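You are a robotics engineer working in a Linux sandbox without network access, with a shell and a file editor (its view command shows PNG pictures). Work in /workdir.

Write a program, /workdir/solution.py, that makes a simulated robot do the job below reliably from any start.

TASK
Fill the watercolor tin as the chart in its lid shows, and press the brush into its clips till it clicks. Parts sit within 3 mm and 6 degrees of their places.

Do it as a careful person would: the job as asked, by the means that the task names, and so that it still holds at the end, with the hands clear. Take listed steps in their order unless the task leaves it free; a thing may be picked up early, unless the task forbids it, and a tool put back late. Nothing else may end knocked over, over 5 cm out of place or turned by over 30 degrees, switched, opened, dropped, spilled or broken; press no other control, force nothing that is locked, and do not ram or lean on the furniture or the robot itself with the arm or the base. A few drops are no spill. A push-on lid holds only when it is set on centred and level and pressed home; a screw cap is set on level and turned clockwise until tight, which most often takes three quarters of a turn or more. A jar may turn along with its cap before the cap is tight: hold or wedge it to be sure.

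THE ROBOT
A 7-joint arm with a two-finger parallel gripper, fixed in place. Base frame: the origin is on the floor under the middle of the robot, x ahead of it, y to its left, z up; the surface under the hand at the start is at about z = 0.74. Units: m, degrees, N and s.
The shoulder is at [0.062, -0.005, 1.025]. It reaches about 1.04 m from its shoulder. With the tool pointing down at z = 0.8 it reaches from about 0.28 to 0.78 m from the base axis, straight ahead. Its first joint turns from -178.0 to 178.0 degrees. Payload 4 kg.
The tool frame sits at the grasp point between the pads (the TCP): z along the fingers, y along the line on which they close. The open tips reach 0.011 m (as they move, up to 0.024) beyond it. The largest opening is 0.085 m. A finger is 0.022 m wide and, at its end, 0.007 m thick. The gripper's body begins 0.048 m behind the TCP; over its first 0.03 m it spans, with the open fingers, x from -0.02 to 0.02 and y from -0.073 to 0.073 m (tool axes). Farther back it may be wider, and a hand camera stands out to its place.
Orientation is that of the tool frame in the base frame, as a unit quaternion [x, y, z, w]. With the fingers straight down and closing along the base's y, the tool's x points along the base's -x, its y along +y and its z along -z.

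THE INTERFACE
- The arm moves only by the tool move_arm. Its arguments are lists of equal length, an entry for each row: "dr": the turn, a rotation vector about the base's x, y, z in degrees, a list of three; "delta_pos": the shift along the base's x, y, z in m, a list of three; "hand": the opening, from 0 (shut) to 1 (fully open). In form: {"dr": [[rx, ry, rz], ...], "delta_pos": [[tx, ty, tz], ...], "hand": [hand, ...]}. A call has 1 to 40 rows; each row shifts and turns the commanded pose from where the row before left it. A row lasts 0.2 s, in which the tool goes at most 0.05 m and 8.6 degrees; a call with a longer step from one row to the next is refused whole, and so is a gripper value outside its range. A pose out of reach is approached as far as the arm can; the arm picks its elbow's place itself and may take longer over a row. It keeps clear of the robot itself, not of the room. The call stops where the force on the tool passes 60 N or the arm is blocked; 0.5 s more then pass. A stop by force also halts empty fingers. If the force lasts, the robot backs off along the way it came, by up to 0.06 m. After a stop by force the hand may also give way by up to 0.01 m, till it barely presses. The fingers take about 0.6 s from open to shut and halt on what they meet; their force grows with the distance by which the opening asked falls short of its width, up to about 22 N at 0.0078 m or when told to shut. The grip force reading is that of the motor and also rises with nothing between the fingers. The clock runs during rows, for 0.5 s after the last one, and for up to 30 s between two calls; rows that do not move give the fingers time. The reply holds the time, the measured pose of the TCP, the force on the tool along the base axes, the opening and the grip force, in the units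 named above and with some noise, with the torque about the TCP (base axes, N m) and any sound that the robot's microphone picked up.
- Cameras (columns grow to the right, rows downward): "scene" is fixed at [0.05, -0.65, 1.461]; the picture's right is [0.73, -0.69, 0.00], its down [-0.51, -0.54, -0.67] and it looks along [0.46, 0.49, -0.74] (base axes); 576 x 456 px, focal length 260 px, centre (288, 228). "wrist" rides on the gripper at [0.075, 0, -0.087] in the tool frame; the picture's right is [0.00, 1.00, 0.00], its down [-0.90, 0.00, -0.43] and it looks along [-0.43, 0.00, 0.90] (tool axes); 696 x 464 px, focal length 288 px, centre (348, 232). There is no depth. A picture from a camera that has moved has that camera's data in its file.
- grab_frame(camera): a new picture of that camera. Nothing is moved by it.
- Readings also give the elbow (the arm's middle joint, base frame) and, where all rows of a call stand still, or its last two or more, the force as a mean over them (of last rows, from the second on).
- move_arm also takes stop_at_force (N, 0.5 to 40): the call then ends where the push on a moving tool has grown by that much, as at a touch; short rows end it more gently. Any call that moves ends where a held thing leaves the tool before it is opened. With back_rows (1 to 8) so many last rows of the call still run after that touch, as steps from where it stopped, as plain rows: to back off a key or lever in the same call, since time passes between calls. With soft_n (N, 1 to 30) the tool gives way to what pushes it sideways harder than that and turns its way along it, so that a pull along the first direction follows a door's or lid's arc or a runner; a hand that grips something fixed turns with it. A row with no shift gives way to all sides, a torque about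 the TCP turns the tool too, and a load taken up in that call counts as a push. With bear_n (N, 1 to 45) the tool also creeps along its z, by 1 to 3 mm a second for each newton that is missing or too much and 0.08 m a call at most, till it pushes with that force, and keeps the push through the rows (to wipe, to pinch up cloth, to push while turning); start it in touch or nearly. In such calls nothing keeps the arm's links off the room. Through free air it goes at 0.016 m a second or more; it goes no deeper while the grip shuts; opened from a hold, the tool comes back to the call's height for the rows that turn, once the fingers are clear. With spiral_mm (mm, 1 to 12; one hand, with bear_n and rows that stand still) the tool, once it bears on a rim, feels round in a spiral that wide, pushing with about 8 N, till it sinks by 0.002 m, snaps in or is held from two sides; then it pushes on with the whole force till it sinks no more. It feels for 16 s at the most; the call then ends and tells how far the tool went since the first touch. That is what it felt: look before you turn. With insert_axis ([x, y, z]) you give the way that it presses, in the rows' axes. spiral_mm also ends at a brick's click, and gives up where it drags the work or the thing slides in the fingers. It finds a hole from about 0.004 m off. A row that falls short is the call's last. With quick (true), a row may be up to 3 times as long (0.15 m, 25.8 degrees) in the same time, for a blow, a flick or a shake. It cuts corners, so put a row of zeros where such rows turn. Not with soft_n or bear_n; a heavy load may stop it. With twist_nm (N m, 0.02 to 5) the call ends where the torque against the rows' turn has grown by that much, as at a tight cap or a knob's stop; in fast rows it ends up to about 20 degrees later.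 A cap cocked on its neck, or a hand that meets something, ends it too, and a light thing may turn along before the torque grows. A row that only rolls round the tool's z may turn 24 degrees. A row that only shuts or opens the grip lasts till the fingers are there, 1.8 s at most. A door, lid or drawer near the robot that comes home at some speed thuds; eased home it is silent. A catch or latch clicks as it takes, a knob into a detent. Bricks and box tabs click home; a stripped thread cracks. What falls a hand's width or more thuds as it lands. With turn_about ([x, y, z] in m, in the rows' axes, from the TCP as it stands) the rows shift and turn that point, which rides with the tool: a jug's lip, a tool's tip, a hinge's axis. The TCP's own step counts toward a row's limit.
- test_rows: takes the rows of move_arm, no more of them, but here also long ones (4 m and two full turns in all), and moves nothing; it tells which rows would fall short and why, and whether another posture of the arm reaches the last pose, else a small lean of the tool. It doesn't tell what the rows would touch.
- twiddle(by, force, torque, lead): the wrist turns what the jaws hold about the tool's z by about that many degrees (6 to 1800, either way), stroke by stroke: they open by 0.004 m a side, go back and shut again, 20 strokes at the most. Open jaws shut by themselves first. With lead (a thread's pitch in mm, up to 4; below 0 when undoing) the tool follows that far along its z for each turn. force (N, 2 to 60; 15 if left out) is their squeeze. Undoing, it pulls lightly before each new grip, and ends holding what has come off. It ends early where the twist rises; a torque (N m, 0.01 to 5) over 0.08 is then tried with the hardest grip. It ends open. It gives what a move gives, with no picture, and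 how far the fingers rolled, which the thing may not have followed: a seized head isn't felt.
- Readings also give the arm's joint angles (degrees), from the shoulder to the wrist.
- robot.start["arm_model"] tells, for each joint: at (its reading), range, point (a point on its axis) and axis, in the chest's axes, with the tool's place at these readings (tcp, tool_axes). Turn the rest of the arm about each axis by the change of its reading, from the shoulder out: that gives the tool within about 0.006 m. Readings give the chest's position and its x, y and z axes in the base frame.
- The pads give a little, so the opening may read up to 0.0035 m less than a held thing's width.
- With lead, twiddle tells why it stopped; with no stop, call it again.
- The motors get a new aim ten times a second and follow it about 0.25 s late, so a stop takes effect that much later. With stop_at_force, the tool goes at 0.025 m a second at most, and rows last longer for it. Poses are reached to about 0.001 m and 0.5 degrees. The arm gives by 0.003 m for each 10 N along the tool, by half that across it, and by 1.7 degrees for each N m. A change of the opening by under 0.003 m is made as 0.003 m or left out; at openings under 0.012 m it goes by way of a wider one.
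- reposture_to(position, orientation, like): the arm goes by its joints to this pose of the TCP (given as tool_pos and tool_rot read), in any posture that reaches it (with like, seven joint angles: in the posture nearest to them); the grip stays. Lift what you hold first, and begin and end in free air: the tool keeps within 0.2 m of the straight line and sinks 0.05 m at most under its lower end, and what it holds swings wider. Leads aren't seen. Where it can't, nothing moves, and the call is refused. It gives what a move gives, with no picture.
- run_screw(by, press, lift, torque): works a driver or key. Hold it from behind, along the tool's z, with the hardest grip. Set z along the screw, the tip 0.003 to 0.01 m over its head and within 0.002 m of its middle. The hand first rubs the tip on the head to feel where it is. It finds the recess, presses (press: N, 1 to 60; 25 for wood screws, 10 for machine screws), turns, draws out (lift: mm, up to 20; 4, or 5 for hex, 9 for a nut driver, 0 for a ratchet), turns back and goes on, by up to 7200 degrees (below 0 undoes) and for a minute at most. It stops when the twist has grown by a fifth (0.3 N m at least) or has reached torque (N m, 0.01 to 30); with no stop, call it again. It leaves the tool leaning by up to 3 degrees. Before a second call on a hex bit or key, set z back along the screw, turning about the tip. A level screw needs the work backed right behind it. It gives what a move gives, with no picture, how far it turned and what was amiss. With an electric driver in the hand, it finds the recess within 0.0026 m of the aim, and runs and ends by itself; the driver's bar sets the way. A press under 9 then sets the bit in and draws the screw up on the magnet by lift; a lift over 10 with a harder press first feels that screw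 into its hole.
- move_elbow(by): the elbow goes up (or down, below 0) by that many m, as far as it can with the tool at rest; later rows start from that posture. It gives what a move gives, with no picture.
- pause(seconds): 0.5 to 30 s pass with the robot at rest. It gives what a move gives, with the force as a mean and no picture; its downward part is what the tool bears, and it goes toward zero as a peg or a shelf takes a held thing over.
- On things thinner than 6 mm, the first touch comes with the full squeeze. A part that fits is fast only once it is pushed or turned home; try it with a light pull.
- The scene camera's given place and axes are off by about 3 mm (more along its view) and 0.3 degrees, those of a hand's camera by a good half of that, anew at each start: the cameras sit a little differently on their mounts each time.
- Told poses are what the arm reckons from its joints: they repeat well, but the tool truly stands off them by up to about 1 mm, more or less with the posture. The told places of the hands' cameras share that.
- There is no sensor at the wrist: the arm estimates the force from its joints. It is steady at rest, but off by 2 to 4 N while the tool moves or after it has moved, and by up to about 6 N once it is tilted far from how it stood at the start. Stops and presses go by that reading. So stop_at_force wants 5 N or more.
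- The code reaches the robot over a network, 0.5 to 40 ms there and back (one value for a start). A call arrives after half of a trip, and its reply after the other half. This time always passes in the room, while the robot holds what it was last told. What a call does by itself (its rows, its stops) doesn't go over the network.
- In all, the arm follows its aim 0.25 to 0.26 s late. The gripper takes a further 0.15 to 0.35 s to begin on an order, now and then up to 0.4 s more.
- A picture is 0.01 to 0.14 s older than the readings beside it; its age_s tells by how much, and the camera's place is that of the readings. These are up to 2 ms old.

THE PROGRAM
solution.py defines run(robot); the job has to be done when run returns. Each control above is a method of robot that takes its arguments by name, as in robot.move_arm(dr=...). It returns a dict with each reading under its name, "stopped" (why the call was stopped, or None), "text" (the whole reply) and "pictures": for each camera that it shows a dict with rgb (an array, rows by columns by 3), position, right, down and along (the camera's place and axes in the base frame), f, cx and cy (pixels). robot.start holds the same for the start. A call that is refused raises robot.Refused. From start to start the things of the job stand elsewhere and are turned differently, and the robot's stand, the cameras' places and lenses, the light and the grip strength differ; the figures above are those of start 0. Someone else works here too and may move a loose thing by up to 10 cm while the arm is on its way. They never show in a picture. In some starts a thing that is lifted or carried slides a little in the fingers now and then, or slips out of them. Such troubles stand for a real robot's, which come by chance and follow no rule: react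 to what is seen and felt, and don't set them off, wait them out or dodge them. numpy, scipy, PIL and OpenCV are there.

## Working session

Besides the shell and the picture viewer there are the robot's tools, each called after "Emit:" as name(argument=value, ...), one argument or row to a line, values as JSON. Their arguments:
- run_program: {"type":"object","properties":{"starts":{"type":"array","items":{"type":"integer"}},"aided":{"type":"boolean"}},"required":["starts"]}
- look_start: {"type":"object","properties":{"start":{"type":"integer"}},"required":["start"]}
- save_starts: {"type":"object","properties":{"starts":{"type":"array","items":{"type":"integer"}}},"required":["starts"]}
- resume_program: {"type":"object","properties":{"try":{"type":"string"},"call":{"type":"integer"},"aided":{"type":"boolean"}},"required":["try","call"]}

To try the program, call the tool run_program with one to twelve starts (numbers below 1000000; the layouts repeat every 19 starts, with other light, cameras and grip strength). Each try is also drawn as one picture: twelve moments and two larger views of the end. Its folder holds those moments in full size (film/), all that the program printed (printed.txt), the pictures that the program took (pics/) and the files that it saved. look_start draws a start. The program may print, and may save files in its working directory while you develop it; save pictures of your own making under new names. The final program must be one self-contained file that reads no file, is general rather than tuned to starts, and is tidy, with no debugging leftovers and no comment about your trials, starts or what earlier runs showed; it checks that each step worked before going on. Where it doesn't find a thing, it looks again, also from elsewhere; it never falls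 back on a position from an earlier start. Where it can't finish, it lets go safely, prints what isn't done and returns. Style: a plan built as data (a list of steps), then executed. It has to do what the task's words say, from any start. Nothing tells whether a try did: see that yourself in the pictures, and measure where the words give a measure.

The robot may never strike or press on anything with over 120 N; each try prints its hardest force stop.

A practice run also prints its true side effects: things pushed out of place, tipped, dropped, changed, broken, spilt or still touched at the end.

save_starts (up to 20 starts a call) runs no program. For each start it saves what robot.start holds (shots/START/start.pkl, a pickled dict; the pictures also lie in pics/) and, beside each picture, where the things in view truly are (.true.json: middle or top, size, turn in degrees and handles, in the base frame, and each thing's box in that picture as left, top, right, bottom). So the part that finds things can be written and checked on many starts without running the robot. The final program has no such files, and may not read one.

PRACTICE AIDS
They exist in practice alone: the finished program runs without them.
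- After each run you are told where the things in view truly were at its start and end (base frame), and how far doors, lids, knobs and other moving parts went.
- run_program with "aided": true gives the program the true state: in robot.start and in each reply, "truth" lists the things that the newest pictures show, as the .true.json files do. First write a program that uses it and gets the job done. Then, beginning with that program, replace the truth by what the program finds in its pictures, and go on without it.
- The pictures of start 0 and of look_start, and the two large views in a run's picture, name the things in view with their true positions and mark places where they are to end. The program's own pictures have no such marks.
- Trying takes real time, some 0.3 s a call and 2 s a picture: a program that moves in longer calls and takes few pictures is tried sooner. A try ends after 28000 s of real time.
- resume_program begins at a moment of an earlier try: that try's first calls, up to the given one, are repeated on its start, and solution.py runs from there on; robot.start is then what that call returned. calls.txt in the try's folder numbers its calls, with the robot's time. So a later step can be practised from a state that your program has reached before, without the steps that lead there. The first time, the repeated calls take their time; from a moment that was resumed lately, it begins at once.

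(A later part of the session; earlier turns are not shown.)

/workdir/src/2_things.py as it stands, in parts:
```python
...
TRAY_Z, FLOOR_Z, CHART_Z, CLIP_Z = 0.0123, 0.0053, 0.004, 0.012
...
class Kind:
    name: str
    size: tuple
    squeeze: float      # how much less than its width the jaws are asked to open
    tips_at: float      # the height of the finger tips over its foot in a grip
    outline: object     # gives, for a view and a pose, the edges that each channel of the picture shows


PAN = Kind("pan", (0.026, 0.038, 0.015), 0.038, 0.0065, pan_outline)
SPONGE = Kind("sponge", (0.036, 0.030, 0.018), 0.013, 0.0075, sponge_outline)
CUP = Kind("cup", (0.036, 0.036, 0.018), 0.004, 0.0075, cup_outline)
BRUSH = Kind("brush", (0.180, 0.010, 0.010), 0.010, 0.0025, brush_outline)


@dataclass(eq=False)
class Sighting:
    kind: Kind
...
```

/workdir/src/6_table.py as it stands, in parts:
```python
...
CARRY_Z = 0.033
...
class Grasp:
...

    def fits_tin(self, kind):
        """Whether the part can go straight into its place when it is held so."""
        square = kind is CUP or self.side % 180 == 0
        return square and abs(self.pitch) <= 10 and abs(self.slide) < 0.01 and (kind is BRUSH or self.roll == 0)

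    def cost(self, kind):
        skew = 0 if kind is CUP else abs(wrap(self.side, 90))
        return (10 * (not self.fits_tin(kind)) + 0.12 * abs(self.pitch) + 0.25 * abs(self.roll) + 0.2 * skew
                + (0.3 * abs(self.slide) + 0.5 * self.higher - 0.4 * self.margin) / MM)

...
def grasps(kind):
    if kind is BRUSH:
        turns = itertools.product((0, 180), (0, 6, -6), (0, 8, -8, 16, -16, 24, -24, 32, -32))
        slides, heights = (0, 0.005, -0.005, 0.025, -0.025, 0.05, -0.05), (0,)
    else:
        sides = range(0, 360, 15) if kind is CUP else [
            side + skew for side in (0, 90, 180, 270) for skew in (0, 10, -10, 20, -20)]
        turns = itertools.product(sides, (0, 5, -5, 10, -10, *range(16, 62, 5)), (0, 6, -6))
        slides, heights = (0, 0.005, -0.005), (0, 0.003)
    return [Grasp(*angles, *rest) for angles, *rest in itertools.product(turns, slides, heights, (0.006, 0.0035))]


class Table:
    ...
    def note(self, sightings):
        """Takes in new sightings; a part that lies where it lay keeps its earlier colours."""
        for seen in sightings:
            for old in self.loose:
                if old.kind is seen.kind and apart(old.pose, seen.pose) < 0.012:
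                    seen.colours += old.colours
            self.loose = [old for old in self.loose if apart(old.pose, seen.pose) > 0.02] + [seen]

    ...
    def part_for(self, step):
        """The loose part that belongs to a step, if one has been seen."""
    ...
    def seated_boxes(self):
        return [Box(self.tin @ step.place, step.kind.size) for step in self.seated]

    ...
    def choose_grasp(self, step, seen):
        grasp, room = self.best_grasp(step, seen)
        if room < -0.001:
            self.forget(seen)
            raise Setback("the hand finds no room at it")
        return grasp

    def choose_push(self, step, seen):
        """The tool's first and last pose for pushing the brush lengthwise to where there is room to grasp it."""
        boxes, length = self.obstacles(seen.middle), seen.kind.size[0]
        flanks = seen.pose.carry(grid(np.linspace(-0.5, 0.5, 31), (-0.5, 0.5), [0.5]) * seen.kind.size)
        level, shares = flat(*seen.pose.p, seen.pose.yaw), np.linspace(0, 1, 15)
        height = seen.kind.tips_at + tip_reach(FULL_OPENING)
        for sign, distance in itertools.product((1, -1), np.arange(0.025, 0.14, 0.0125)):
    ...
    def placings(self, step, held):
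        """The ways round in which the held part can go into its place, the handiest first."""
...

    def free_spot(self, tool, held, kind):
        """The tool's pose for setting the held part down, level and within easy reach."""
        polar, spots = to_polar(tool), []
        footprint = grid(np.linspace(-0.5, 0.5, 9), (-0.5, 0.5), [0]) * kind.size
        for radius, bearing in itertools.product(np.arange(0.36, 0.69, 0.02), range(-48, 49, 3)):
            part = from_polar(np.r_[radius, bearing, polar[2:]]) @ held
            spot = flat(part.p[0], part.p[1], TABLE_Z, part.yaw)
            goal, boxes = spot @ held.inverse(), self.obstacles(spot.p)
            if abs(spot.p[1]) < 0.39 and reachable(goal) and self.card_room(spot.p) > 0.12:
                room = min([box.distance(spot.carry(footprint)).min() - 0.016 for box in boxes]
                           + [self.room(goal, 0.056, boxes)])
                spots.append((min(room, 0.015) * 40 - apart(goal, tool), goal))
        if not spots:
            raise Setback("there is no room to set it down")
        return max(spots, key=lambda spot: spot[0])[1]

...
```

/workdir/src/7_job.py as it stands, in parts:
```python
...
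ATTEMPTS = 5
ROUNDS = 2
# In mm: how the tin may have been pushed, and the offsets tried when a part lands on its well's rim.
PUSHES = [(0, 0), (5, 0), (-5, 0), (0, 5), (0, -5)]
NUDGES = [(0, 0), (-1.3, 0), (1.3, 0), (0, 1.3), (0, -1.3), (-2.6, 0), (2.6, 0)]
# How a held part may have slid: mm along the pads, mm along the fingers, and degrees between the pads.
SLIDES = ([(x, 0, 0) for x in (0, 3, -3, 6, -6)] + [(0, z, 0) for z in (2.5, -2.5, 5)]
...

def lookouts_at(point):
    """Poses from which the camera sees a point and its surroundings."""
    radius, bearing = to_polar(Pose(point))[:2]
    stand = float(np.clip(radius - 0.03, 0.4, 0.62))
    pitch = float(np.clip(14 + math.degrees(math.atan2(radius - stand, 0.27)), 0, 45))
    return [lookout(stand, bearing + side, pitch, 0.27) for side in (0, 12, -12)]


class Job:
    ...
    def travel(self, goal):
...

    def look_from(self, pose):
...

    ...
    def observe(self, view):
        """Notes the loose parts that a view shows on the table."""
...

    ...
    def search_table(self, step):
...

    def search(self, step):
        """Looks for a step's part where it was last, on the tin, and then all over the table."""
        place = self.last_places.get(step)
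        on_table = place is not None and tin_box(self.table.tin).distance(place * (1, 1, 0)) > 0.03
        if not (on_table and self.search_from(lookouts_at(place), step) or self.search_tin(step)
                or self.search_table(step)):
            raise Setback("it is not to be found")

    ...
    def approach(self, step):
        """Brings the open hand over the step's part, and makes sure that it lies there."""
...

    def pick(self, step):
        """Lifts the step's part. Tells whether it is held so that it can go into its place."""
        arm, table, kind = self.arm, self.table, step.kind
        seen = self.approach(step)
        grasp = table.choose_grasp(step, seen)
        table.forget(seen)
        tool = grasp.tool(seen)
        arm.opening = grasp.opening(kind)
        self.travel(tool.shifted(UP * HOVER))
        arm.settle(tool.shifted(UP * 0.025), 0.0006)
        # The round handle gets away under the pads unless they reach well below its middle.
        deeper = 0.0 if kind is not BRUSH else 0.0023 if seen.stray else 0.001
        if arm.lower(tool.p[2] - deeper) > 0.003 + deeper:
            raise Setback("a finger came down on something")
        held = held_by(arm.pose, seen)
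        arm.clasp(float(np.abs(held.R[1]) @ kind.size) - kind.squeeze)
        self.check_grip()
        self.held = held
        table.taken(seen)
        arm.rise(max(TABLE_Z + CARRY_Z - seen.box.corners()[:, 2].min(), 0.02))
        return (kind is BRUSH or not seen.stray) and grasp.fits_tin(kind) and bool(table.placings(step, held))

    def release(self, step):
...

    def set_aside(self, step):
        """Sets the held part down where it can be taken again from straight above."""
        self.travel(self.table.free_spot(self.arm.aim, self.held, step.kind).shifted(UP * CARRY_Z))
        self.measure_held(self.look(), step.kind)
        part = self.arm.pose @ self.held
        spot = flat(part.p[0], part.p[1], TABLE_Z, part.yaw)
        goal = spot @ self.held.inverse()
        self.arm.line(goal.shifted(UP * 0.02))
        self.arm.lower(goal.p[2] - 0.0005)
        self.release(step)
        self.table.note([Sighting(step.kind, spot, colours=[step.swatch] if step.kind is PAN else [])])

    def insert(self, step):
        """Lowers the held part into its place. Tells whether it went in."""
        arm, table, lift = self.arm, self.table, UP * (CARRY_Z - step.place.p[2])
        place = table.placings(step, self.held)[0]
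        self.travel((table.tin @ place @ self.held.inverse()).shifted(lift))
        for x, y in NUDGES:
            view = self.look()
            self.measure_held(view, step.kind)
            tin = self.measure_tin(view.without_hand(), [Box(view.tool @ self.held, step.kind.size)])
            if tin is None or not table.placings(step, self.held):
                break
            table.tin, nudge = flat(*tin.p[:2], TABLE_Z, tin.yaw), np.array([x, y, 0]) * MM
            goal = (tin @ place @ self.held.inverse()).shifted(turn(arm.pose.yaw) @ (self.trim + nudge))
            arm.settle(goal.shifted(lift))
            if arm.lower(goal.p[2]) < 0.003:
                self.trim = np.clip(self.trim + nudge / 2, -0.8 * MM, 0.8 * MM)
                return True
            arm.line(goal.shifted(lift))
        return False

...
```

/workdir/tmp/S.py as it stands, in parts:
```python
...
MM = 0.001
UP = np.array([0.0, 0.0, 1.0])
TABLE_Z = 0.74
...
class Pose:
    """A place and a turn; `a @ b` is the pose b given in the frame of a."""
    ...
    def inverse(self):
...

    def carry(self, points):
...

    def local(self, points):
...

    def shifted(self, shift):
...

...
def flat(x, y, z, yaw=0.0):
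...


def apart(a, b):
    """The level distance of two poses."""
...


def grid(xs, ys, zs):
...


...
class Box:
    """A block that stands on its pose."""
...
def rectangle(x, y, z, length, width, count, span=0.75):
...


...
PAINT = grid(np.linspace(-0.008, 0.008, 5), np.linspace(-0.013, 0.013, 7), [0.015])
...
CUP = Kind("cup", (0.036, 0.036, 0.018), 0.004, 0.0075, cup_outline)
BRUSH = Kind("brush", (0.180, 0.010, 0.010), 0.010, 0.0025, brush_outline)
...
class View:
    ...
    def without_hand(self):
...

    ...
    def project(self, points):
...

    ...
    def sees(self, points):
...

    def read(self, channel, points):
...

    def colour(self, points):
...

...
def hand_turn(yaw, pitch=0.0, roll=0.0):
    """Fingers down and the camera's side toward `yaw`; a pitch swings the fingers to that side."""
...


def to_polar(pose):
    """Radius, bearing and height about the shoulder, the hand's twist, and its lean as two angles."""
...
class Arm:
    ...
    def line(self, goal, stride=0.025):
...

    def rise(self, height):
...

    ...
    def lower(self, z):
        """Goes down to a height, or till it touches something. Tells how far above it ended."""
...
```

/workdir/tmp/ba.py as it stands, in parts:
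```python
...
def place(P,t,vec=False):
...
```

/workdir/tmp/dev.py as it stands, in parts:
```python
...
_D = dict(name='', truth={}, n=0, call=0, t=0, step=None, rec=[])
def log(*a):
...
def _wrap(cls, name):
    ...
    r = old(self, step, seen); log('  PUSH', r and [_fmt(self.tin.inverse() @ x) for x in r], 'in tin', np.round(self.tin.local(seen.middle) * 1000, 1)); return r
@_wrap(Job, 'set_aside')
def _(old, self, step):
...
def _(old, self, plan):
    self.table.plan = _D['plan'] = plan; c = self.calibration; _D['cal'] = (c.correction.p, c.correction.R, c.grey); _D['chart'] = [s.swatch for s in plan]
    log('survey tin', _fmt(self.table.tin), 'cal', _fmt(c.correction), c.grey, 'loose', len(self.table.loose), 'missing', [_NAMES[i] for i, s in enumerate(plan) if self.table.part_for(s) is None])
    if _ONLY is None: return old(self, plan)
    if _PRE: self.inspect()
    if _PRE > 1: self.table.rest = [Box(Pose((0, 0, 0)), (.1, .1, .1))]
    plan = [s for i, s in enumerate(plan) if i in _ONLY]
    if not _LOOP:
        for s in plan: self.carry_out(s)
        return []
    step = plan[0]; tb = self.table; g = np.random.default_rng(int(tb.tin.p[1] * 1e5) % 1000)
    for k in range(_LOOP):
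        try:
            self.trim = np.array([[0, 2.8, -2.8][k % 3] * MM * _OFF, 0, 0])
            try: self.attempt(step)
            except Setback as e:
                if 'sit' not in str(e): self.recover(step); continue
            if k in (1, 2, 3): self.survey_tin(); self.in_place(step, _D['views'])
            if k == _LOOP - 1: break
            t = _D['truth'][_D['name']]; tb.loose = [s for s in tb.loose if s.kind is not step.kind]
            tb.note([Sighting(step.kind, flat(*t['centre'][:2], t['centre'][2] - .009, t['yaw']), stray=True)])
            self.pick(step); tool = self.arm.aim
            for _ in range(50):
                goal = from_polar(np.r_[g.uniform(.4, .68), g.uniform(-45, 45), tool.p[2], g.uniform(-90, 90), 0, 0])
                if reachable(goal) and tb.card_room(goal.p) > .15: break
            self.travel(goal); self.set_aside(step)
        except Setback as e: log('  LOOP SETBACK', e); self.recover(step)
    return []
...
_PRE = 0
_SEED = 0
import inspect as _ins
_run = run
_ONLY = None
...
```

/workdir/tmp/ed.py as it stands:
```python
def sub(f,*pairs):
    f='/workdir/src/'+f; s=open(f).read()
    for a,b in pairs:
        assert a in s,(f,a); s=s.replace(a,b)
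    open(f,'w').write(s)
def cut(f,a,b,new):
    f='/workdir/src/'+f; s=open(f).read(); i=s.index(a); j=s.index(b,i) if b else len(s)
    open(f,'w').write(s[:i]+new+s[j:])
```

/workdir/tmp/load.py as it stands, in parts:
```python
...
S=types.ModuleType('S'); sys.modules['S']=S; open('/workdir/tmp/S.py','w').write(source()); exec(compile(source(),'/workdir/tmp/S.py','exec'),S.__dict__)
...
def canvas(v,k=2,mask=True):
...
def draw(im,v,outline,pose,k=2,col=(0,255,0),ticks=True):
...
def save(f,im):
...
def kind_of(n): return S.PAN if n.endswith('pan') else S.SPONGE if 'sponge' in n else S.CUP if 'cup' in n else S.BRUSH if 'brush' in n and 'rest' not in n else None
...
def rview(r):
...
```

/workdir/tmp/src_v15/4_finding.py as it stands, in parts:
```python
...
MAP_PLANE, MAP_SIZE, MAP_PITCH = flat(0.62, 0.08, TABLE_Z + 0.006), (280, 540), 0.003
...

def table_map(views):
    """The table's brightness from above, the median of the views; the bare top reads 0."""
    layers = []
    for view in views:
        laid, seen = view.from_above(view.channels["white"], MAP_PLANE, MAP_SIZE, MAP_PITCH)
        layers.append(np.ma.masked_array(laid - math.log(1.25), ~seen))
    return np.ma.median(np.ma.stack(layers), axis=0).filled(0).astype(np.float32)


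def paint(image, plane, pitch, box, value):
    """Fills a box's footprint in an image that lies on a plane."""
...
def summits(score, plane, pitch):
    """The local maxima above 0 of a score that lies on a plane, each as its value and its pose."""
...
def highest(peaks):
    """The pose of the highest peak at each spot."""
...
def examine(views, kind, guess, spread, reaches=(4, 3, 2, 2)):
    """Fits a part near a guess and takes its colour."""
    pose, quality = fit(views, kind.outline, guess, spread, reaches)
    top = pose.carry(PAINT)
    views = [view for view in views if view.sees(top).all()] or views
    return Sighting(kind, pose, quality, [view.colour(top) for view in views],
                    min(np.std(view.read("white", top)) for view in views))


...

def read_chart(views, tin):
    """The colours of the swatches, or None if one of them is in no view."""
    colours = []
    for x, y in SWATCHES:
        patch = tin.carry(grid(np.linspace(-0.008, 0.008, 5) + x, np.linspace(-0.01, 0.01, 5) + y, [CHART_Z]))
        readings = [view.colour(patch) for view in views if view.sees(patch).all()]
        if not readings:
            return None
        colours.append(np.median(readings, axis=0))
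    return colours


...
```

View /workdir/tmp/o.png

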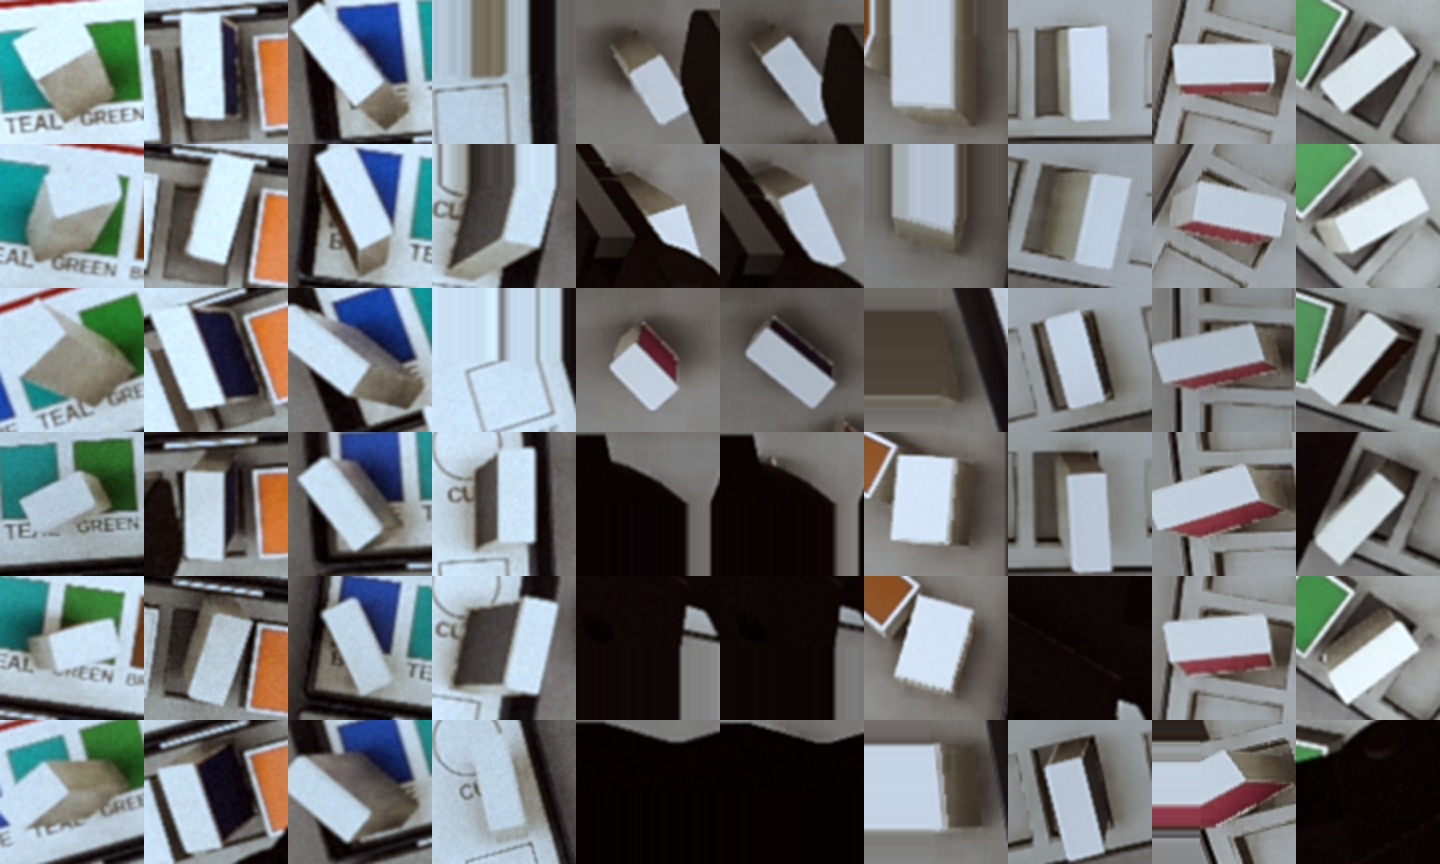

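```bash
cd /workdir; cp -r src tmp/src_v16; cd tmp; cat > e1.py <<'E'
from ed import *
sub('2_things.py',
 ("""    outline: object     # gives, for a view and a pose, the edges that each channel of the picture shows
""","""    outline: object     # gives, for a view and a pose, the edges that each channel of the picture shows
    pitch: float = 0.0  # of the hand that takes it
"""),
 ("""PAN = Kind("pan",""", '''def tipped_pan(name, size, tips_at, pitch):
    """A pan that shows a blank face on top."""
    face = rectangle(0, 0, size[2], *size[:2], 10)
    return Kind(name, size, 0.038, tips_at, lambda view, pose: {"white": face}, pitch)


PAN = Kind("pan",'''),
 ("""0.0025, brush_outline)
""","""0.0025, brush_outline)
TIPPED = [tipped_pan("pan on its side", (0.015, 0.038, 0.026), 0.014, 0),
          tipped_pan("pan on its end", (0.015, 0.026, 0.038), 0.024, 0),
          tipped_pan("pan upside down", (0.026, 0.038, 0.015), 0.0065, -22)]
"""))
sub('4_finding.py',
 ("def table_map(views):", "def table_map(views, plane=MAP_PLANE, size=MAP_SIZE, pitch=MAP_PITCH):"),
 ('view.channels["white"], MAP_PLANE, MAP_SIZE, MAP_PITCH)', 'view.channels["white"], plane, size, pitch)'),
 ("def read_chart(", '''def face_guesses(views, kind, place):
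    """Where, around a place, the views agree on a bright face of the size of the kind's top."""
    peaks = []
    for ground in (0.0, CHART_Z, TRAY_Z):
        plane = flat(place[0], place[1], TABLE_Z + ground + kind.size[2])
        brightness = table_map(views, plane, (260, 260), MM)
        for yaw in range(0, 180, 10):
            face, border = np.zeros((2, 61, 61), np.float32)
            for sketch, grown, value in ((face, -0.002, 1), (border, 0.006, 1), (border, 0.001, 0)):
                paint(sketch, Pose(), MM, Box(flat(0, 0, 0, yaw), np.add(kind.size, grown)), value)
            score = cv2.filter2D(brightness, -1, face / face.sum() - border / border.sum()) - 0.08
            peaks += [(value, pose @ flat(0, 0, -kind.size[2], yaw)) for value, pose in summits(score, plane, MM)]
    return highest(peaks)


def find_tipped(views, place, wanted):
    """The likeliest tipped pan around a place, or None."""
    sightings = [examine(views, kind, guess, (3, 3, 3, 5, 5, 6), (6, 4, 3, 2, 2))
                 for kind in TIPPED for guess in face_guesses(views, kind, place) if wanted(guess.p)]
    return sightings


def read_chart('''))
E
python3 e1.py; cat > t51.py <<'E'
from load import *
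import time
cases=pickle.load(open('tipped.pkl','rb'))
for (st,name),(g,t,tr) in cases.items():
    V=[rview(r).without_hand() for r in g]; tin=S.Pose(*g[0]['tin']); c=np.array(t['centre'])
    others=[np.array(x['centre']) for n,x in tr.items() if n!=name and kind_of(n) is not None and x['tilt']<40]
    wanted=lambda p: all(np.linalg.norm((p-o)[:2])>0.012 for o in others)
    for lab,views in (('6',V),('3',V[:3] if tin.local(c)[1]<0.08 else V[3:])):
        t0=time.time(); ss=S.find_tipped(views,c+(0.02,-0.015,0),wanted); ss.sort(key=lambda s:-s.quality)
        f=lambda s:f"{s.kind.name[-4:]} q{s.quality:.2f} d{np.linalg.norm(s.middle-c)*1000:.0f} z{(s.pose.p[2]-.74)*1000:.0f} t{s.pose.tilt:.0f} m{s.mottle:.2f} b{np.median(s.colours,axis=0).min():.2f}"
        print(st,name[:5],lab,len(ss),f'{time.time()-t0:.0f}s',' | '.join(f(s) for s in ss[:4]))
E
python3 t51.py
```

```text
20 yello 6 473 11s  end q0.70 d3 z4 t7 m0.13 b1.25 | side q0.66 d99 z-8 t13 m0.18 b1.54 | down q0.51 d73 z-8 t5 m0.07 b1.54 | down q0.50 d58 z-2 t3 m0.05 b1.16
20 yello 3 502 8s down q0.67 d80 z7 t3 m0.22 b1.52 |  end q0.62 d105 z14 t1 m0.12 b0.98 | side q0.62 d72 z12 t2 m0.10 b0.88 |  end q0.56 d76 z3 t3 m0.07 b0.94
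20 blue  6 467 11s side q0.93 d1 z10 t12 m0.24 b1.45 | side q0.71 d98 z-4 t1 m0.16 b1.25 |  end q0.69 d8 z-3 t9 m0.23 b1.36 |  end q0.66 d8 z-1 t9 m0.28 b0.66
20 blue  3 395 6s side q0.89 d1 z9 t8 m0.29 b1.63 | down q0.74 d117 z12 t6 m0.02 b1.61 | down q0.74 d74 z4 t2 m0.01 b1.61 | down q0.70 d137 z-2 t1 m0.00 b0.00
20 brown 6 406 9s side q0.91 d68 z10 t11 m0.15 b1.44 | side q0.86 d2 z4 t1 m0.17 b1.49 | side q0.71 d164 z-4 t0 m0.11 b1.21 | down q0.68 d62 z3 t2 m0.00 b1.56
20 brown 3 400 6s side q0.88 d2 z4 t3 m0.26 b1.44 | side q0.84 d69 z9 t9 m0.27 b1.39 |  end q0.73 d65 z-1 t7 m0.29 b0.60 | down q0.72 d115 z0 t3 m0.41 b0.70
20 grey  6 297 6s side q0.77 d1 z2 t2 m0.11 b1.46 | down q0.61 d135 z6 t9 m0.16 b1.11 | down q0.51 d97 z-3 t1 m0.08 b1.19 | side q0.51 d92 z-13 t4 m0.16 b1.17
20 grey  3 286 4s side q0.74 d1 z2 t2 m0.12 b1.45 | side q0.60 d137 z-4 t0 m0.27 b1.04 | down q0.52 d96 z-2 t3 m0.08 b1.24 |  end q0.49 d16 z-3 t11 m0.05 b1.36
25 pink  6 147 3s  end q0.96 d1 z1 t0 m0.51 b1.46 |  end q0.67 d117 z0 t4 m0.00 b0.03 | down q0.59 d84 z-4 t5 m0.02 b1.17 | side q0.59 d105 z12 t1 m0.00 b0.03
25 pink  3 163 2s  end q0.96 d1 z1 t0 m0.51 b1.46 |  end q0.67 d117 z0 t4 m0.28 b0.08 | side q0.61 d77 z-11 t8 m0.08 b1.16 | down q0.60 d112 z-2 t8 m0.03 b1.25
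25 purpl 6 158 3s side q1.00 d119 z2 t2 m0.00 b0.03 |  end q1.00 d54 z4 t2 m0.43 b0.80 | side q0.97 d1 z1 t1 m0.59 b1.32 | down q0.82 d166 z-5 t2 m0.03 b1.06
25 purpl 3 165 2s side q1.00 d119 z2 t2 m0.26 b0.06 |  end q1.00 d54 z4 t2 m0.43 b0.80 | side q0.97 d1 z1 t1 m0.59 b1.32 |  end q0.81 d105 z-0 t0 m0.25 b0.22
25 green 6 358 7s down q0.97 d1 z0 t1 m0.00 b1.64 | side q0.71 d176 z-0 t1 m0.21 b0.72 | side q0.70 d147 z11 t5 m0.24 b0.55 |  end q0.68 d158 z1 t4 m0.28 b0.72
25 green 3 357 5s down q0.96 d1 z0 t2 m0.00 b1.63 | side q0.71 d176 z-0 t1 m0.21 b0.72 | side q0.70 d147 z11 t5 m0.24 b0.55 |  end q0.68 d158 z1 t4 m0.28 b0.72
25 grey  6 293 7s side q1.00 d77 z0 t1 m0.59 b1.43 |  end q0.81 d71 z-11 t4 m0.42 b1.20 |  end q0.75 d8 z-6 t1 m0.23 b1.47 | side q0.71 d8 z6 t1 m0.15 b1.46
25 grey  3 305 4s side q1.00 d77 z0 t1 m0.59 b1.43 |  end q0.81 d71 z-11 t4 m0.42 b1.20 |  end q0.75 d8 z-6 t0 m0.26 b1.47 | side q0.70 d8 z6 t1 m0.15 b1.46
34 pink  6 275 6s side q0.99 d1 z10 t11 m0.32 b1.48 | down q0.88 d150 z3 t2 m0.00 b0.00 | down q0.81 d155 z-3 t3 m0.00 b0.00 |  end q0.74 d10 z-4 t5 m0.26 b1.16
34 pink  3 311 4s side q0.97 d1 z10 t11 m0.32 b1.46 | down q0.79 d155 z-3 t2 m0.00 b0.00 |  end q0.74 d107 z-16 t3 m0.22 b1.06 | side q0.72 d102 z-5 t3 m0.12 b1.05
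37 brown 6 326 8s side q0.95 d1 z9 t9 m0.26 b1.70 |  end q0.73 d8 z-4 t6 m0.35 b1.28 | side q0.71 d76 z-4 t1 m0.10 b1.15 | side q0.71 d95 z-4 t2 m0.19 b0.85
37 brown 3 352 5s side q0.99 d1 z10 t10 m0.26 b1.66 |  end q0.74 d126 z-15 t2 m0.31 b1.24 | side q0.73 d94 z-4 t1 m0.20 b0.86 |  end q0.73 d6 z-1 t5 m0.36 b1.66
```

```bash
cd /workdir/tmp; cat > e1.py <<'E'
from ed import *
sub('4_finding.py',
 ("    top = pose.carry(PAINT)\n", "    top = pose.carry(PAINT / PAN.size * kind.size)\n"))
cut('4_finding.py',"def face_guesses(","def read_chart(",'''def face_guesses(views, kind, plane):
    """Where on a plane the views agree on a bright face of the size of the kind's top."""
    brightness, peaks = table_map(views, plane, (260, 260), MM), []
    for yaw in range(0, 180, 10):
        face, border = np.zeros((2, 61, 61), np.float32)
        for sketch, grown, value in ((face, -0.002, 1), (border, 0.006, 1), (border, 0.001, 0)):
            paint(sketch, Pose(), MM, Box(flat(0, 0, 0, yaw), np.add(kind.size, grown)), value)
        score = cv2.filter2D(brightness, -1, face / face.sum() - border / border.sum()) - 0.08
        peaks += [(value, pose @ flat(0, 0, -kind.size[2], yaw)) for value, pose in summits(score, plane, MM)]
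    return highest(peaks)


def blank(views, kind, pose, span):
    """Whether several views show the middle of a part's top, and all of them as even and white."""
    top = pose.carry(grid(np.linspace(-span, span, 7), np.linspace(-span, span, 7), [1]) * kind.size)
    views = [view for view in views if view.sees(top).all()]
    return len(views) > 1 and all(view.colour(top).min() > 1.1 and np.std(view.read("white", top)) < 0.05
                                  for view in views)


def find_tipped(views, place, wanted):
    """The likeliest tipped pan around a place, or None."""
    sightings = [examine(views, kind, guess, (3, 3, 3, 5, 5, 6), (6, 4, 3, 2, 2))
                 for kind in TIPPED for ground in (0.0, CHART_Z, TRAY_Z)
                 for guess in face_guesses(views, kind, flat(*place[:2], TABLE_Z + ground + kind.size[2]))
                 if wanted(guess.p) and blank(views, kind, guess, 0.15)]
    return [seen for seen in sightings if seen.pose.p[2] > TABLE_Z - 0.003 and blank(views, seen.kind, seen.pose, 0.36)]


''')
E
python3 e1.py; sed -i "s/ss.sort(key=lambda s:-s.quality)/ss.sort(key=lambda s:-s.quality); ss=[s for i,s in enumerate(ss) if all(np.linalg.norm(s.middle-o.middle)>.002 for o in ss[:i])]/; s/ m{s.mottle:.2f}//; s/ss\[:4\]/ss[:3]/" t51.py; python3 t51.py
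```

```text
20 yello 6 6 2s  end q0.70 d3 z4 t7 b1.56 | down q0.44 d126 z-0 t7 b1.24 | side q0.32 d122 z5 t1 b1.25
20 yello 3 2 3s  end q0.78 d2 z4 t4 b1.54 | side q0.31 d162 z3 t2 b1.55
20 blue  6 25 4s side q0.94 d1 z10 t12 b1.65 |  end q0.66 d8 z-1 t9 b1.59 | down q0.65 d74 z3 t3 b1.59
20 blue  3 47 3s side q0.91 d1 z10 t8 b1.66 | down q0.74 d74 z4 t2 b1.61 |  end q0.57 d7 z-1 t3 b1.65
20 brown 6 14 4s side q0.91 d68 z10 t11 b1.63 | side q0.86 d2 z4 t1 b1.56 | down q0.68 d62 z3 t2 b1.56
20 brown 3 10 3s side q0.99 d68 z10 t11 b1.46 | side q0.88 d2 z4 t3 b1.49 |  end q0.73 d65 z-1 t7 b1.49
20 grey  6 1 2s side q0.77 d1 z2 t2 b1.57
20 grey  3 1 2s side q0.74 d1 z2 t2 b1.57
25 pink  6 14 2s down q0.40 d127 z-2 t0 b1.24 | down q0.39 d147 z2 t7 b1.25 | down q0.37 d144 z2 t6 b1.24
25 pink  3 25 1s down q0.45 d120 z7 t4 b1.27 | down q0.44 d120 z4 t3 b1.27 | down q0.42 d118 z1 t10 b1.26
25 purpl 6 8 1s down q0.41 d124 z-2 t2 b1.16 | down q0.34 d135 z-3 t2 b1.14 | down q0.32 d149 z2 t7 b1.17
25 purpl 3 16 1s side q0.47 d143 z1 t3 b1.15 | down q0.45 d145 z8 t4 b1.15 | down q0.43 d146 z6 t1 b1.15
25 green 6 9 3s down q0.97 d1 z0 t1 b1.64 | side q0.43 d16 z8 t3 b1.64 | side q0.40 d19 z10 t4 b1.64
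25 green 3 15 2s down q0.96 d1 z0 t2 b1.63 | side q0.50 d19 z10 t3 b1.64 | side q0.49 d17 z8 t2 b1.64
25 grey  6 22 2s down q0.44 d69 z-3 t2 b1.21 | down q0.39 d77 z-2 t1 b1.20 | down q0.35 d115 z12 t3 b1.24
25 grey  3 43 3s down q0.78 d47 z-0 t17 b1.19 | down q0.51 d118 z8 t4 b1.24 | down q0.51 d115 z12 t3 b1.24
34 pink  6 10 2s side q0.99 d1 z10 t11 b1.49 |  end q0.73 d4 z1 t2 b1.49 |  end q0.47 d8 z9 t1 b1.49
34 pink  3 8 2s side q0.97 d1 z10 t11 b1.46 |  end q0.72 d4 z1 t2 b1.46 |  end q0.59 d8 z10 t3 b1.46
37 brown 6 13 2s side q0.95 d1 z9 t9 b1.70 |  end q0.70 d7 z-2 t8 b1.70 | down q0.49 d120 z0 t5 b1.31
37 brown 3 19 2s side q0.99 d1 z10 t10 b1.67 |  end q0.73 d6 z-1 t5 b1.66 | down q0.47 d118 z-1 t1 b1.32
```

```bash
cd /workdir/tmp; cat > t52.py <<'E'
from load import *
cases=pickle.load(open('tipped.pkl','rb'))
g,t,tr=cases[(25,'grey watercolor pan')]
V=[rview(r).without_hand() for r in g]; c=np.array(t['centre']); tin=S.Pose(*g[0]['tin']); print(tin.local(c), [r['truth'].get('grey watercolor pan',{}).get('centre') for r in g])
k=S.TIPPED[0]; 
gs=[x for gr in (0,.004,.0123) for x in S.face_guesses(V,k,S.flat(*c[:2],.74+gr+.026)) if S.apart(x,S.Pose(c))<.02]
for x in gs:
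    s=S.examine(V,k,x,(3,3,3,5,5,6),(6,4,3,2,2)); print(np.round(tin.local(x.p)*1000,1),round(x.yaw),S.blank(V,k,x,.15),'->',np.round(tin.local(s.pose.p)*1000,1),round(s.pose.yaw),s.quality,S.blank(V,k,s.pose,.36))
row=[]
for v in V:
    im=canvas(v,4); draw(im,v,k.outline(v,None)['white'],s.pose,4,ticks=False); p=v.project(c)*4
    row.append(cv2.getRectSubPix(im,(260,300),tuple(map(float,np.clip(p,0,[2780,1850])))))
save('o.png',np.hstack(row))
E
python3 t52.py
```

```text
[ 0.06137715 -0.04104655  0.018     ] [[0.566, 0.0, 0.758], [0.566, 0.0, 0.758], [0.566, 0.0, 0.758], [0.566, 0.0, 0.758], [0.566, 0.0, 0.758], [0.566, 0.0, 0.758]]
[ 61.7 -48.7   0. ] 100 True -> [ 62.5 -48.6   5.7] 100 0.712 False
[ 60.3 -31.3   0. ] 70 False -> [ 60.4 -29.4   4.5] 69 0.14814814814814814 False
[ 61.9 -47.7   4. ] 100 True -> [ 62.5 -48.5   5.8] 100 0.712 False
[ 62.1 -26.5   4. ] 60 False -> [ 61.1 -25.8   4.9] 66 0.10135135135135136 False
[ 51.5 -36.    4. ] 0 False -> [ 49.  -31.3   7.2] 14 0.4878048780487805 False
[ 69.5 -37.7   4. ] 10 False -> [ 61.8 -37.2   5.1] 11 0.24822695035460993 False
[ 61.9 -47.7  12.3] 90 True -> [ 62.5 -48.6   5.9] 100 0.712 False
[ 53.2 -58.5  12.3] 20 False -> [ 50.4 -59.1  14.4] 9 0.30833333333333335 False
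[ 70.4 -58.1  12.3] 0 False -> [ 70.4 -59.4  10.1] 8 0.2846153846153846 False
[ 52.  -33.1  12.3] 10 False -> [ 50.5 -31.8  14.8] 15 0.4083333333333333 False
```

View /workdir/tmp/o.png

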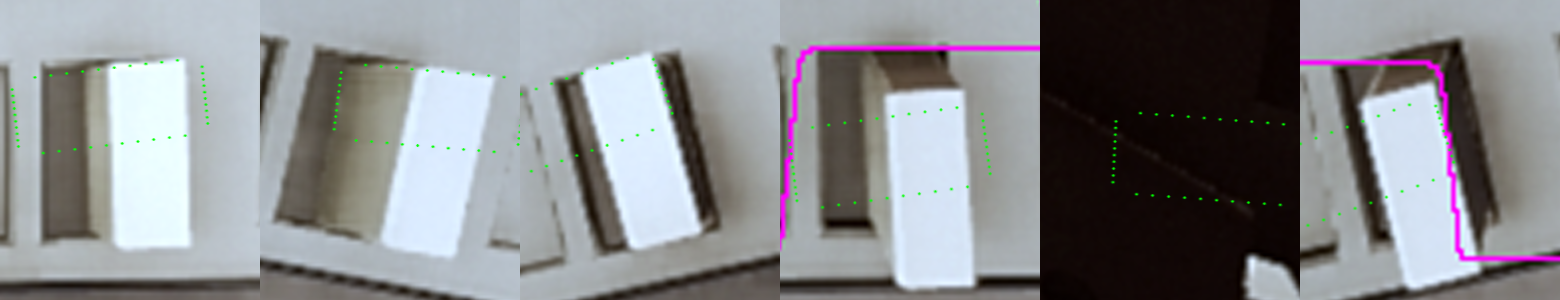

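```bash
cd /workdir/tmp; cat > e1.py <<'E'
from ed import *
sub('4_finding.py',
 ("brightness, peaks = table_map(views, plane, (260, 260), MM), []", "brightness, peaks = np.maximum(table_map(views, plane, (260, 260), MM), 0), []"),
 ("border / border.sum()) - 0.08","border / border.sum()) - 0.03"))
E
python3 e1.py; python3 t51.py
```

```text
20 yello 6 16 3s  end q0.69 d3 z4 t6 b1.57 | down q0.44 d126 z-1 t7 b1.24 | down q0.42 d106 z-3 t9 b1.50
20 yello 3 5 2s  end q0.78 d2 z4 t3 b1.54 |  end q0.28 d150 z8 t1 b1.54 |  end q0.25 d158 z0 t0 b1.56
20 blue  6 51 5s side q0.94 d1 z10 t12 b1.65 |  end q0.66 d8 z-1 t9 b1.59 | down q0.65 d74 z3 t3 b1.59
20 blue  3 72 3s side q0.91 d1 z10 t8 b1.66 | down q0.74 d74 z4 t2 b1.61 |  end q0.58 d7 z-1 t2 b1.65
20 brown 6 24 3s side q0.91 d68 z10 t11 b1.63 | side q0.86 d2 z4 t1 b1.56 | down q0.71 d62 z3 t2 b1.56
20 brown 3 13 2s side q0.99 d68 z10 t11 b1.46 | side q0.88 d2 z4 t3 b1.49 |  end q0.73 d65 z-1 t7 b1.49
20 grey  6 1 1s side q0.77 d1 z2 t2 b1.57
20 grey  3 1 1s side q0.74 d1 z2 t2 b1.57
25 pink  6 39 3s down q0.41 d119 z-1 t4 b1.24 | down q0.40 d127 z-2 t0 b1.24 | down q0.37 d121 z-3 t3 b1.21
25 pink  3 69 2s down q0.76 d87 z-0 t17 b1.22 | side q0.46 d119 z-0 t2 b1.27 | down q0.42 d120 z4 t3 b1.27
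25 purpl 6 31 2s down q0.44 d116 z-3 t2 b1.17 | down q0.39 d124 z-2 t0 b1.16 | down q0.38 d115 z0 t5 b1.17
25 purpl 3 45 1s side q0.46 d116 z1 t2 b1.15 | down q0.45 d117 z6 t2 b1.15 | down q0.44 d148 z8 t4 b1.15
25 green 6 25 2s down q0.97 d1 z0 t1 b1.64 | side q0.43 d16 z8 t3 b1.64 | side q0.40 d19 z10 t4 b1.64
25 green 3 30 2s down q0.96 d1 z0 t2 b1.63 | side q0.50 d19 z10 t3 b1.64 | side q0.49 d16 z8 t3 b1.64
25 grey  6 36 3s side q1.00 d1 z6 t2 b1.48 | down q0.39 d77 z-3 t1 b1.20 | side q0.35 d111 z4 t3 b1.24
25 grey  3 71 3s side q1.00 d1 z6 t2 b1.48 | down q0.78 d47 z-0 t17 b1.19 | down q0.51 d118 z8 t4 b1.24
34 pink  6 19 3s side q0.99 d1 z10 t11 b1.49 |  end q0.73 d4 z1 t2 b1.49 |  end q0.47 d8 z9 t2 b1.49
34 pink  3 26 2s side q0.97 d1 z10 t11 b1.46 |  end q0.72 d4 z1 t2 b1.46 |  end q0.59 d8 z10 t3 b1.46
37 brown 6 22 3s side q0.95 d1 z9 t9 b1.70 |  end q0.70 d7 z-2 t8 b1.70 | down q0.49 d120 z0 t5 b1.31
37 brown 3 40 3s side q0.99 d1 z10 t10 b1.67 |  end q0.72 d6 z-1 t6 b1.66 | down q0.51 d120 z-0 t4 b1.32
```

```bash
cd /workdir/tmp; cat > e1.py <<'E'
from ed import *
sub('4_finding.py',
 ("""    return len(views) > 1 and all(view.colour(top).min() > 1.1 and np.std(view.read("white", top)) < 0.05
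                                  for view in views)
""","""    return (len(views) > 1 and np.median([view.colour(top).min() for view in views]) > 1.28
            and np.percentile([np.std(view.read("white", top)) for view in views], 75) < 0.05)
"""),
 ('"""Whether several views show the middle of a part\'s top, and all of them as even and white."""','"""Whether several views show the middle of a part\'s top as even and white."""'),
 ("""    return [seen for seen in sightings if seen.pose.p[2] > TABLE_Z - 0.003 and blank(views, seen.kind, seen.pose, 0.36)]
""","""    return max((seen for seen in sightings if seen.quality > 0.6 and seen.pose.p[2] > TABLE_Z - 0.003
                and wanted(seen.pose.p) and blank(views, seen.kind, seen.pose, 0.36)),
               key=lambda seen: seen.quality, default=None)
"""))
sub('6_table.py',
 ("""    def fits_tin(self, kind):
        \"\"\"Whether the part can go straight into its place when it is held so.\"\"\"
        square = kind is CUP or self.side % 180 == 0
        return square and abs(self.pitch) <= 10 and abs(self.slide) < 0.01 and (kind is BRUSH or self.roll == 0)
""","""    def serves(self, kind):
        \"\"\"Whether, held so, a part can go straight into its place, or a tipped pan onto its next face.\"\"\"
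        square = (kind is CUP or self.side % 180 == 0) and (kind is BRUSH or self.roll == 0)
        return square and abs(self.pitch - kind.pitch) <= 10 and abs(self.slide) < 0.01
"""),
 ("(10 * (not self.fits_tin(kind)) + 0.12 * abs(self.pitch) + 0.25 * abs(self.roll) + 0.2 * skew\n                + (0.3",
  "(10 * (not self.serves(kind)) + 0.12 * abs(self.pitch - kind.pitch) + 0.25 * abs(self.roll)\n                + 0.2 * skew + (0.3"),
 ("(0, 5, -5, 10, -10, *range(16, 62, 5))", "sorted({kind.pitch, 0, 5, -5, 10, -10, *range(16, 62, 5)})"),
 ("def free_spot(self, tool, held, kind):", "def free_spot(self, tool, held, kind, radii):"),
 ("itertools.product(np.arange(0.36, 0.69, 0.02), range(-48, 49, 3))", "itertools.product(radii, range(-48, 49, 3))"))
sub('7_job.py',
 ("ROUNDS = 2\n", "ROUNDS = 2\n# From the shoulder: where parts are set aside, and where the hand can lean both ways to turn a pan over.\nASIDE_RADII, TUMBLE_RADII = np.arange(0.36, 0.69, 0.02), (0.54, 0.56, 0.58)\nTUMBLE_PITCH = 52\n"),
 ("def lookouts_at(point):", "def lookouts_at(point, back=0.03):"),
 ("np.clip(radius - 0.03, 0.4, 0.62)", "np.clip(radius - back, 0.4, 0.62)"),
 ("                or self.search_table(step)):", "                or self.search_table(step) or step.kind is PAN and place is not None and self.turn_upright(step)):"),
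 ("on the tin, and then all over the table.", "on the tin and all over the table, then for a tipped pan."),
 ("        self.travel(self.table.free_spot(self.arm.aim, self.held, step.kind).shifted(UP * CARRY_Z))", "        self.travel(self.table.free_spot(self.arm.aim, self.held, step.kind, ASIDE_RADII).shifted(UP * CARRY_Z))"),
 ('''    def pick(self, step):
        """Lifts the step's part. Tells whether it is held so that it can go into its place."""
        arm, table, kind = self.arm, self.table, step.kind
        seen = self.approach(step)
''','''    def lift(self, step, seen):
        """Takes a part and lifts it. Gives the grasp."""
        arm, table, kind = self.arm, self.table, seen.kind
'''),
 ('''        return (kind is BRUSH or not seen.stray) and grasp.fits_tin(kind) and bool(table.placings(step, held))
''','''        return grasp

    def pick(self, step):
        """Lifts the step's part. Tells whether it is held so that it can go into its place."""
        seen = self.approach(step)
        serves = self.lift(step, seen).serves(step.kind) and (step.kind is BRUSH or not seen.stray)
        return serves and bool(self.table.placings(step, self.held))
'''),
 ('''    def insert(self, step):''','''    def tumble(self, step, seen):
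        """Sets a tipped pan down leaning so far that it falls onto its next face, always toward the robot."""
        arm = self.arm
        self.table.note([seen])
        self.lift(step, seen)
        arm.rise(0.02)
        lean = Pose(arm.aim.p, hand_turn(to_polar(arm.aim)[1], TUMBLE_PITCH))
        corners = Box(lean @ self.held, seen.kind.size).corners()
        self.held = lean.inverse() @ flat(*corners.mean(axis=0)[:2], corners[:, 2].min(), lean.yaw)
        goal = self.table.free_spot(lean, self.held, PAN, TUMBLE_RADII)
        self.travel(goal.shifted(UP * (CARRY_Z + 0.02)))
        arm.line(goal.shifted(UP * 0.02))
        arm.lower(goal.p[2])
        self.release(step)

    def turn_upright(self, step):
        """Turns over a tipped pan near where the step's pan was last. Tells whether that pan then shows."""
        table = self.table
        for _ in range(6):
            place = self.last_places[step]
            views = [self.look_from(pose) for back in (0.08, -0.02) for pose in lookouts_at(place, back)]
            for view in views:
                self.observe(view)
            if table.part_for(step) is not None:
                return True
            known = table.seated_boxes() + list(filter(None, map(table.part_for, table.plan)))
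            seen = find_tipped(views, place, lambda point: all(apart(Pose(point), it.pose) > 0.012 for it in known))
            if seen is None:
                break
            self.tumble(step, seen)
        return False

    def insert(self, step):'''))
E
python3 e1.py; python3 - <<'E'
s=open('/workdir/tmp/dev.py').read()
s=s.replace("@_wrap(Job, 'set_aside')","@_wrap(Job, 'tumble')\ndef _(old, self, step, s):\n    log('  TUMBLE', s.kind.name, np.round(s.middle * 1000, 1), round(s.pose.yaw), round(s.pose.tilt), round(s.quality, 2), 'truth', [(n[:6], t['centre'], t['tilt']) for n, t in _D['truth'].items() if np.linalg.norm(t['centre'] - s.middle) < .015]); return old(self, step, s)\n@_wrap(Job, 'set_aside')")
s=s.replace("    if _PRE > 1:","    for i, p in _LAST.items(): self.last_places[plan[i]] = np.array(p)\n    if _PRE > 1:").replace("_SEED = 0\n","_SEED = 0\n_LAST = {}\n")
open('/workdir/tmp/dev.py','w').write(s)
E
cd ..; ./build.sh '_ONLY=[1,6,9,10];_PRE=1;ATTEMPTS=3;_LAST={1:(.69,.02,.77),6:(.63,.04,.77),9:(.68,.06,.77),10:(.72,-.16,.77)}'; tail -2 runs/034_start20/calls.txt
```

```text
1744 solution.py
1670 2698.6 s move_arm
1671 2698.6 s grab_frame
```

Emit:
resume_program(
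  try="034_start20",
  call=1671,
  aided=true,
)

```text
start 20: the program ran to its end; ended at 3706 s after 669 calls; force stops 0; side effects: none; picture: runs/035_start20/film.png
truly, at the start (base frame, m): watercolor tin middle [0.585, -0.05, 0.75], turned -90.0 degrees; teal watercolor pan middle [0.428, 0.098, 0.747], turned -166.0 degrees; red watercolor pan middle [0.726, 0.149, 0.747], turned -120.0 degrees; black watercolor pan middle [0.751, 0.359, 0.747], turned 147.0 degrees; yellow watercolor pan middle [0.592, 0.259, 0.747], turned 65.0 degrees; pink watercolor pan middle [0.543, 0.472, 0.747], turned 168.0 degrees; brown watercolor pan middle [0.397, 0.009, 0.747], turned 35.0 degrees; green watercolor pan middle [0.46, -0.178, 0.747], turned 44.0 degrees; white watercolor pan middle [0.566, -0.446, 0.747], turned 173.0 degrees; purple watercolor pan middle [0.464, -0.256, 0.747], turned -50.0 degrees; orange watercolor pan middle [0.67, -0.252, 0.747], turned -136.0 degrees; grey watercolor pan middle [0.566, -0.24, 0.747], turned -33.0 degrees; blue watercolor pan middle [0.563, -0.386, 0.747], turned 130.0 degrees; small mixing cup middle [0.756, -0.241, 0.749], turned -17.0 degrees; yellow lifting sponge middle [0.739, 0.218, 0.749], turned 115.0 degrees; watercolor brush middle [0.715, -0.379, 0.754], turned -105.0 degrees
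truly, at the end (base frame, m): watercolor tin middle [0.585, -0.05, 0.75], turned -90.0 degrees; teal watercolor pan middle [0.544, 0.033, 0.753], turned -90.0 degrees; red watercolor pan middle [0.626, -0.037, 0.753], turned 90.0 degrees; black watercolor pan middle [0.544, -0.107, 0.753], turned 90.0 degrees; yellow watercolor pan middle [0.593, 0.264, 0.747], turned 27.0 degrees; pink watercolor pan middle [0.626, -0.072, 0.753], turned -90.0 degrees; brown watercolor pan middle [0.544, -0.037, 0.753], turned -90.0 degrees; green watercolor pan middle [0.544, -0.002, 0.753], turned -90.0 degrees; white watercolor pan middle [0.626, 0.068, 0.753], turned 90.0 degrees; purple watercolor pan middle [0.626, -0.107, 0.753], turned -90.0 degrees; orange watercolor pan middle [0.626, -0.002, 0.753], turned 89.0 degrees; grey watercolor pan middle [0.544, -0.072, 0.753], turned -90.0 degrees; blue watercolor pan middle [0.625, 0.031, 0.759], turned 68.0 degrees; small mixing cup middle [0.625, -0.161, 0.754], turned -167.0 degrees; yellow lifting sponge middle [0.543, -0.16, 0.754], turned 89.0 degrees; watercolor brush middle [0.585, -0.02, 0.757], turned -90.0 degrees
```

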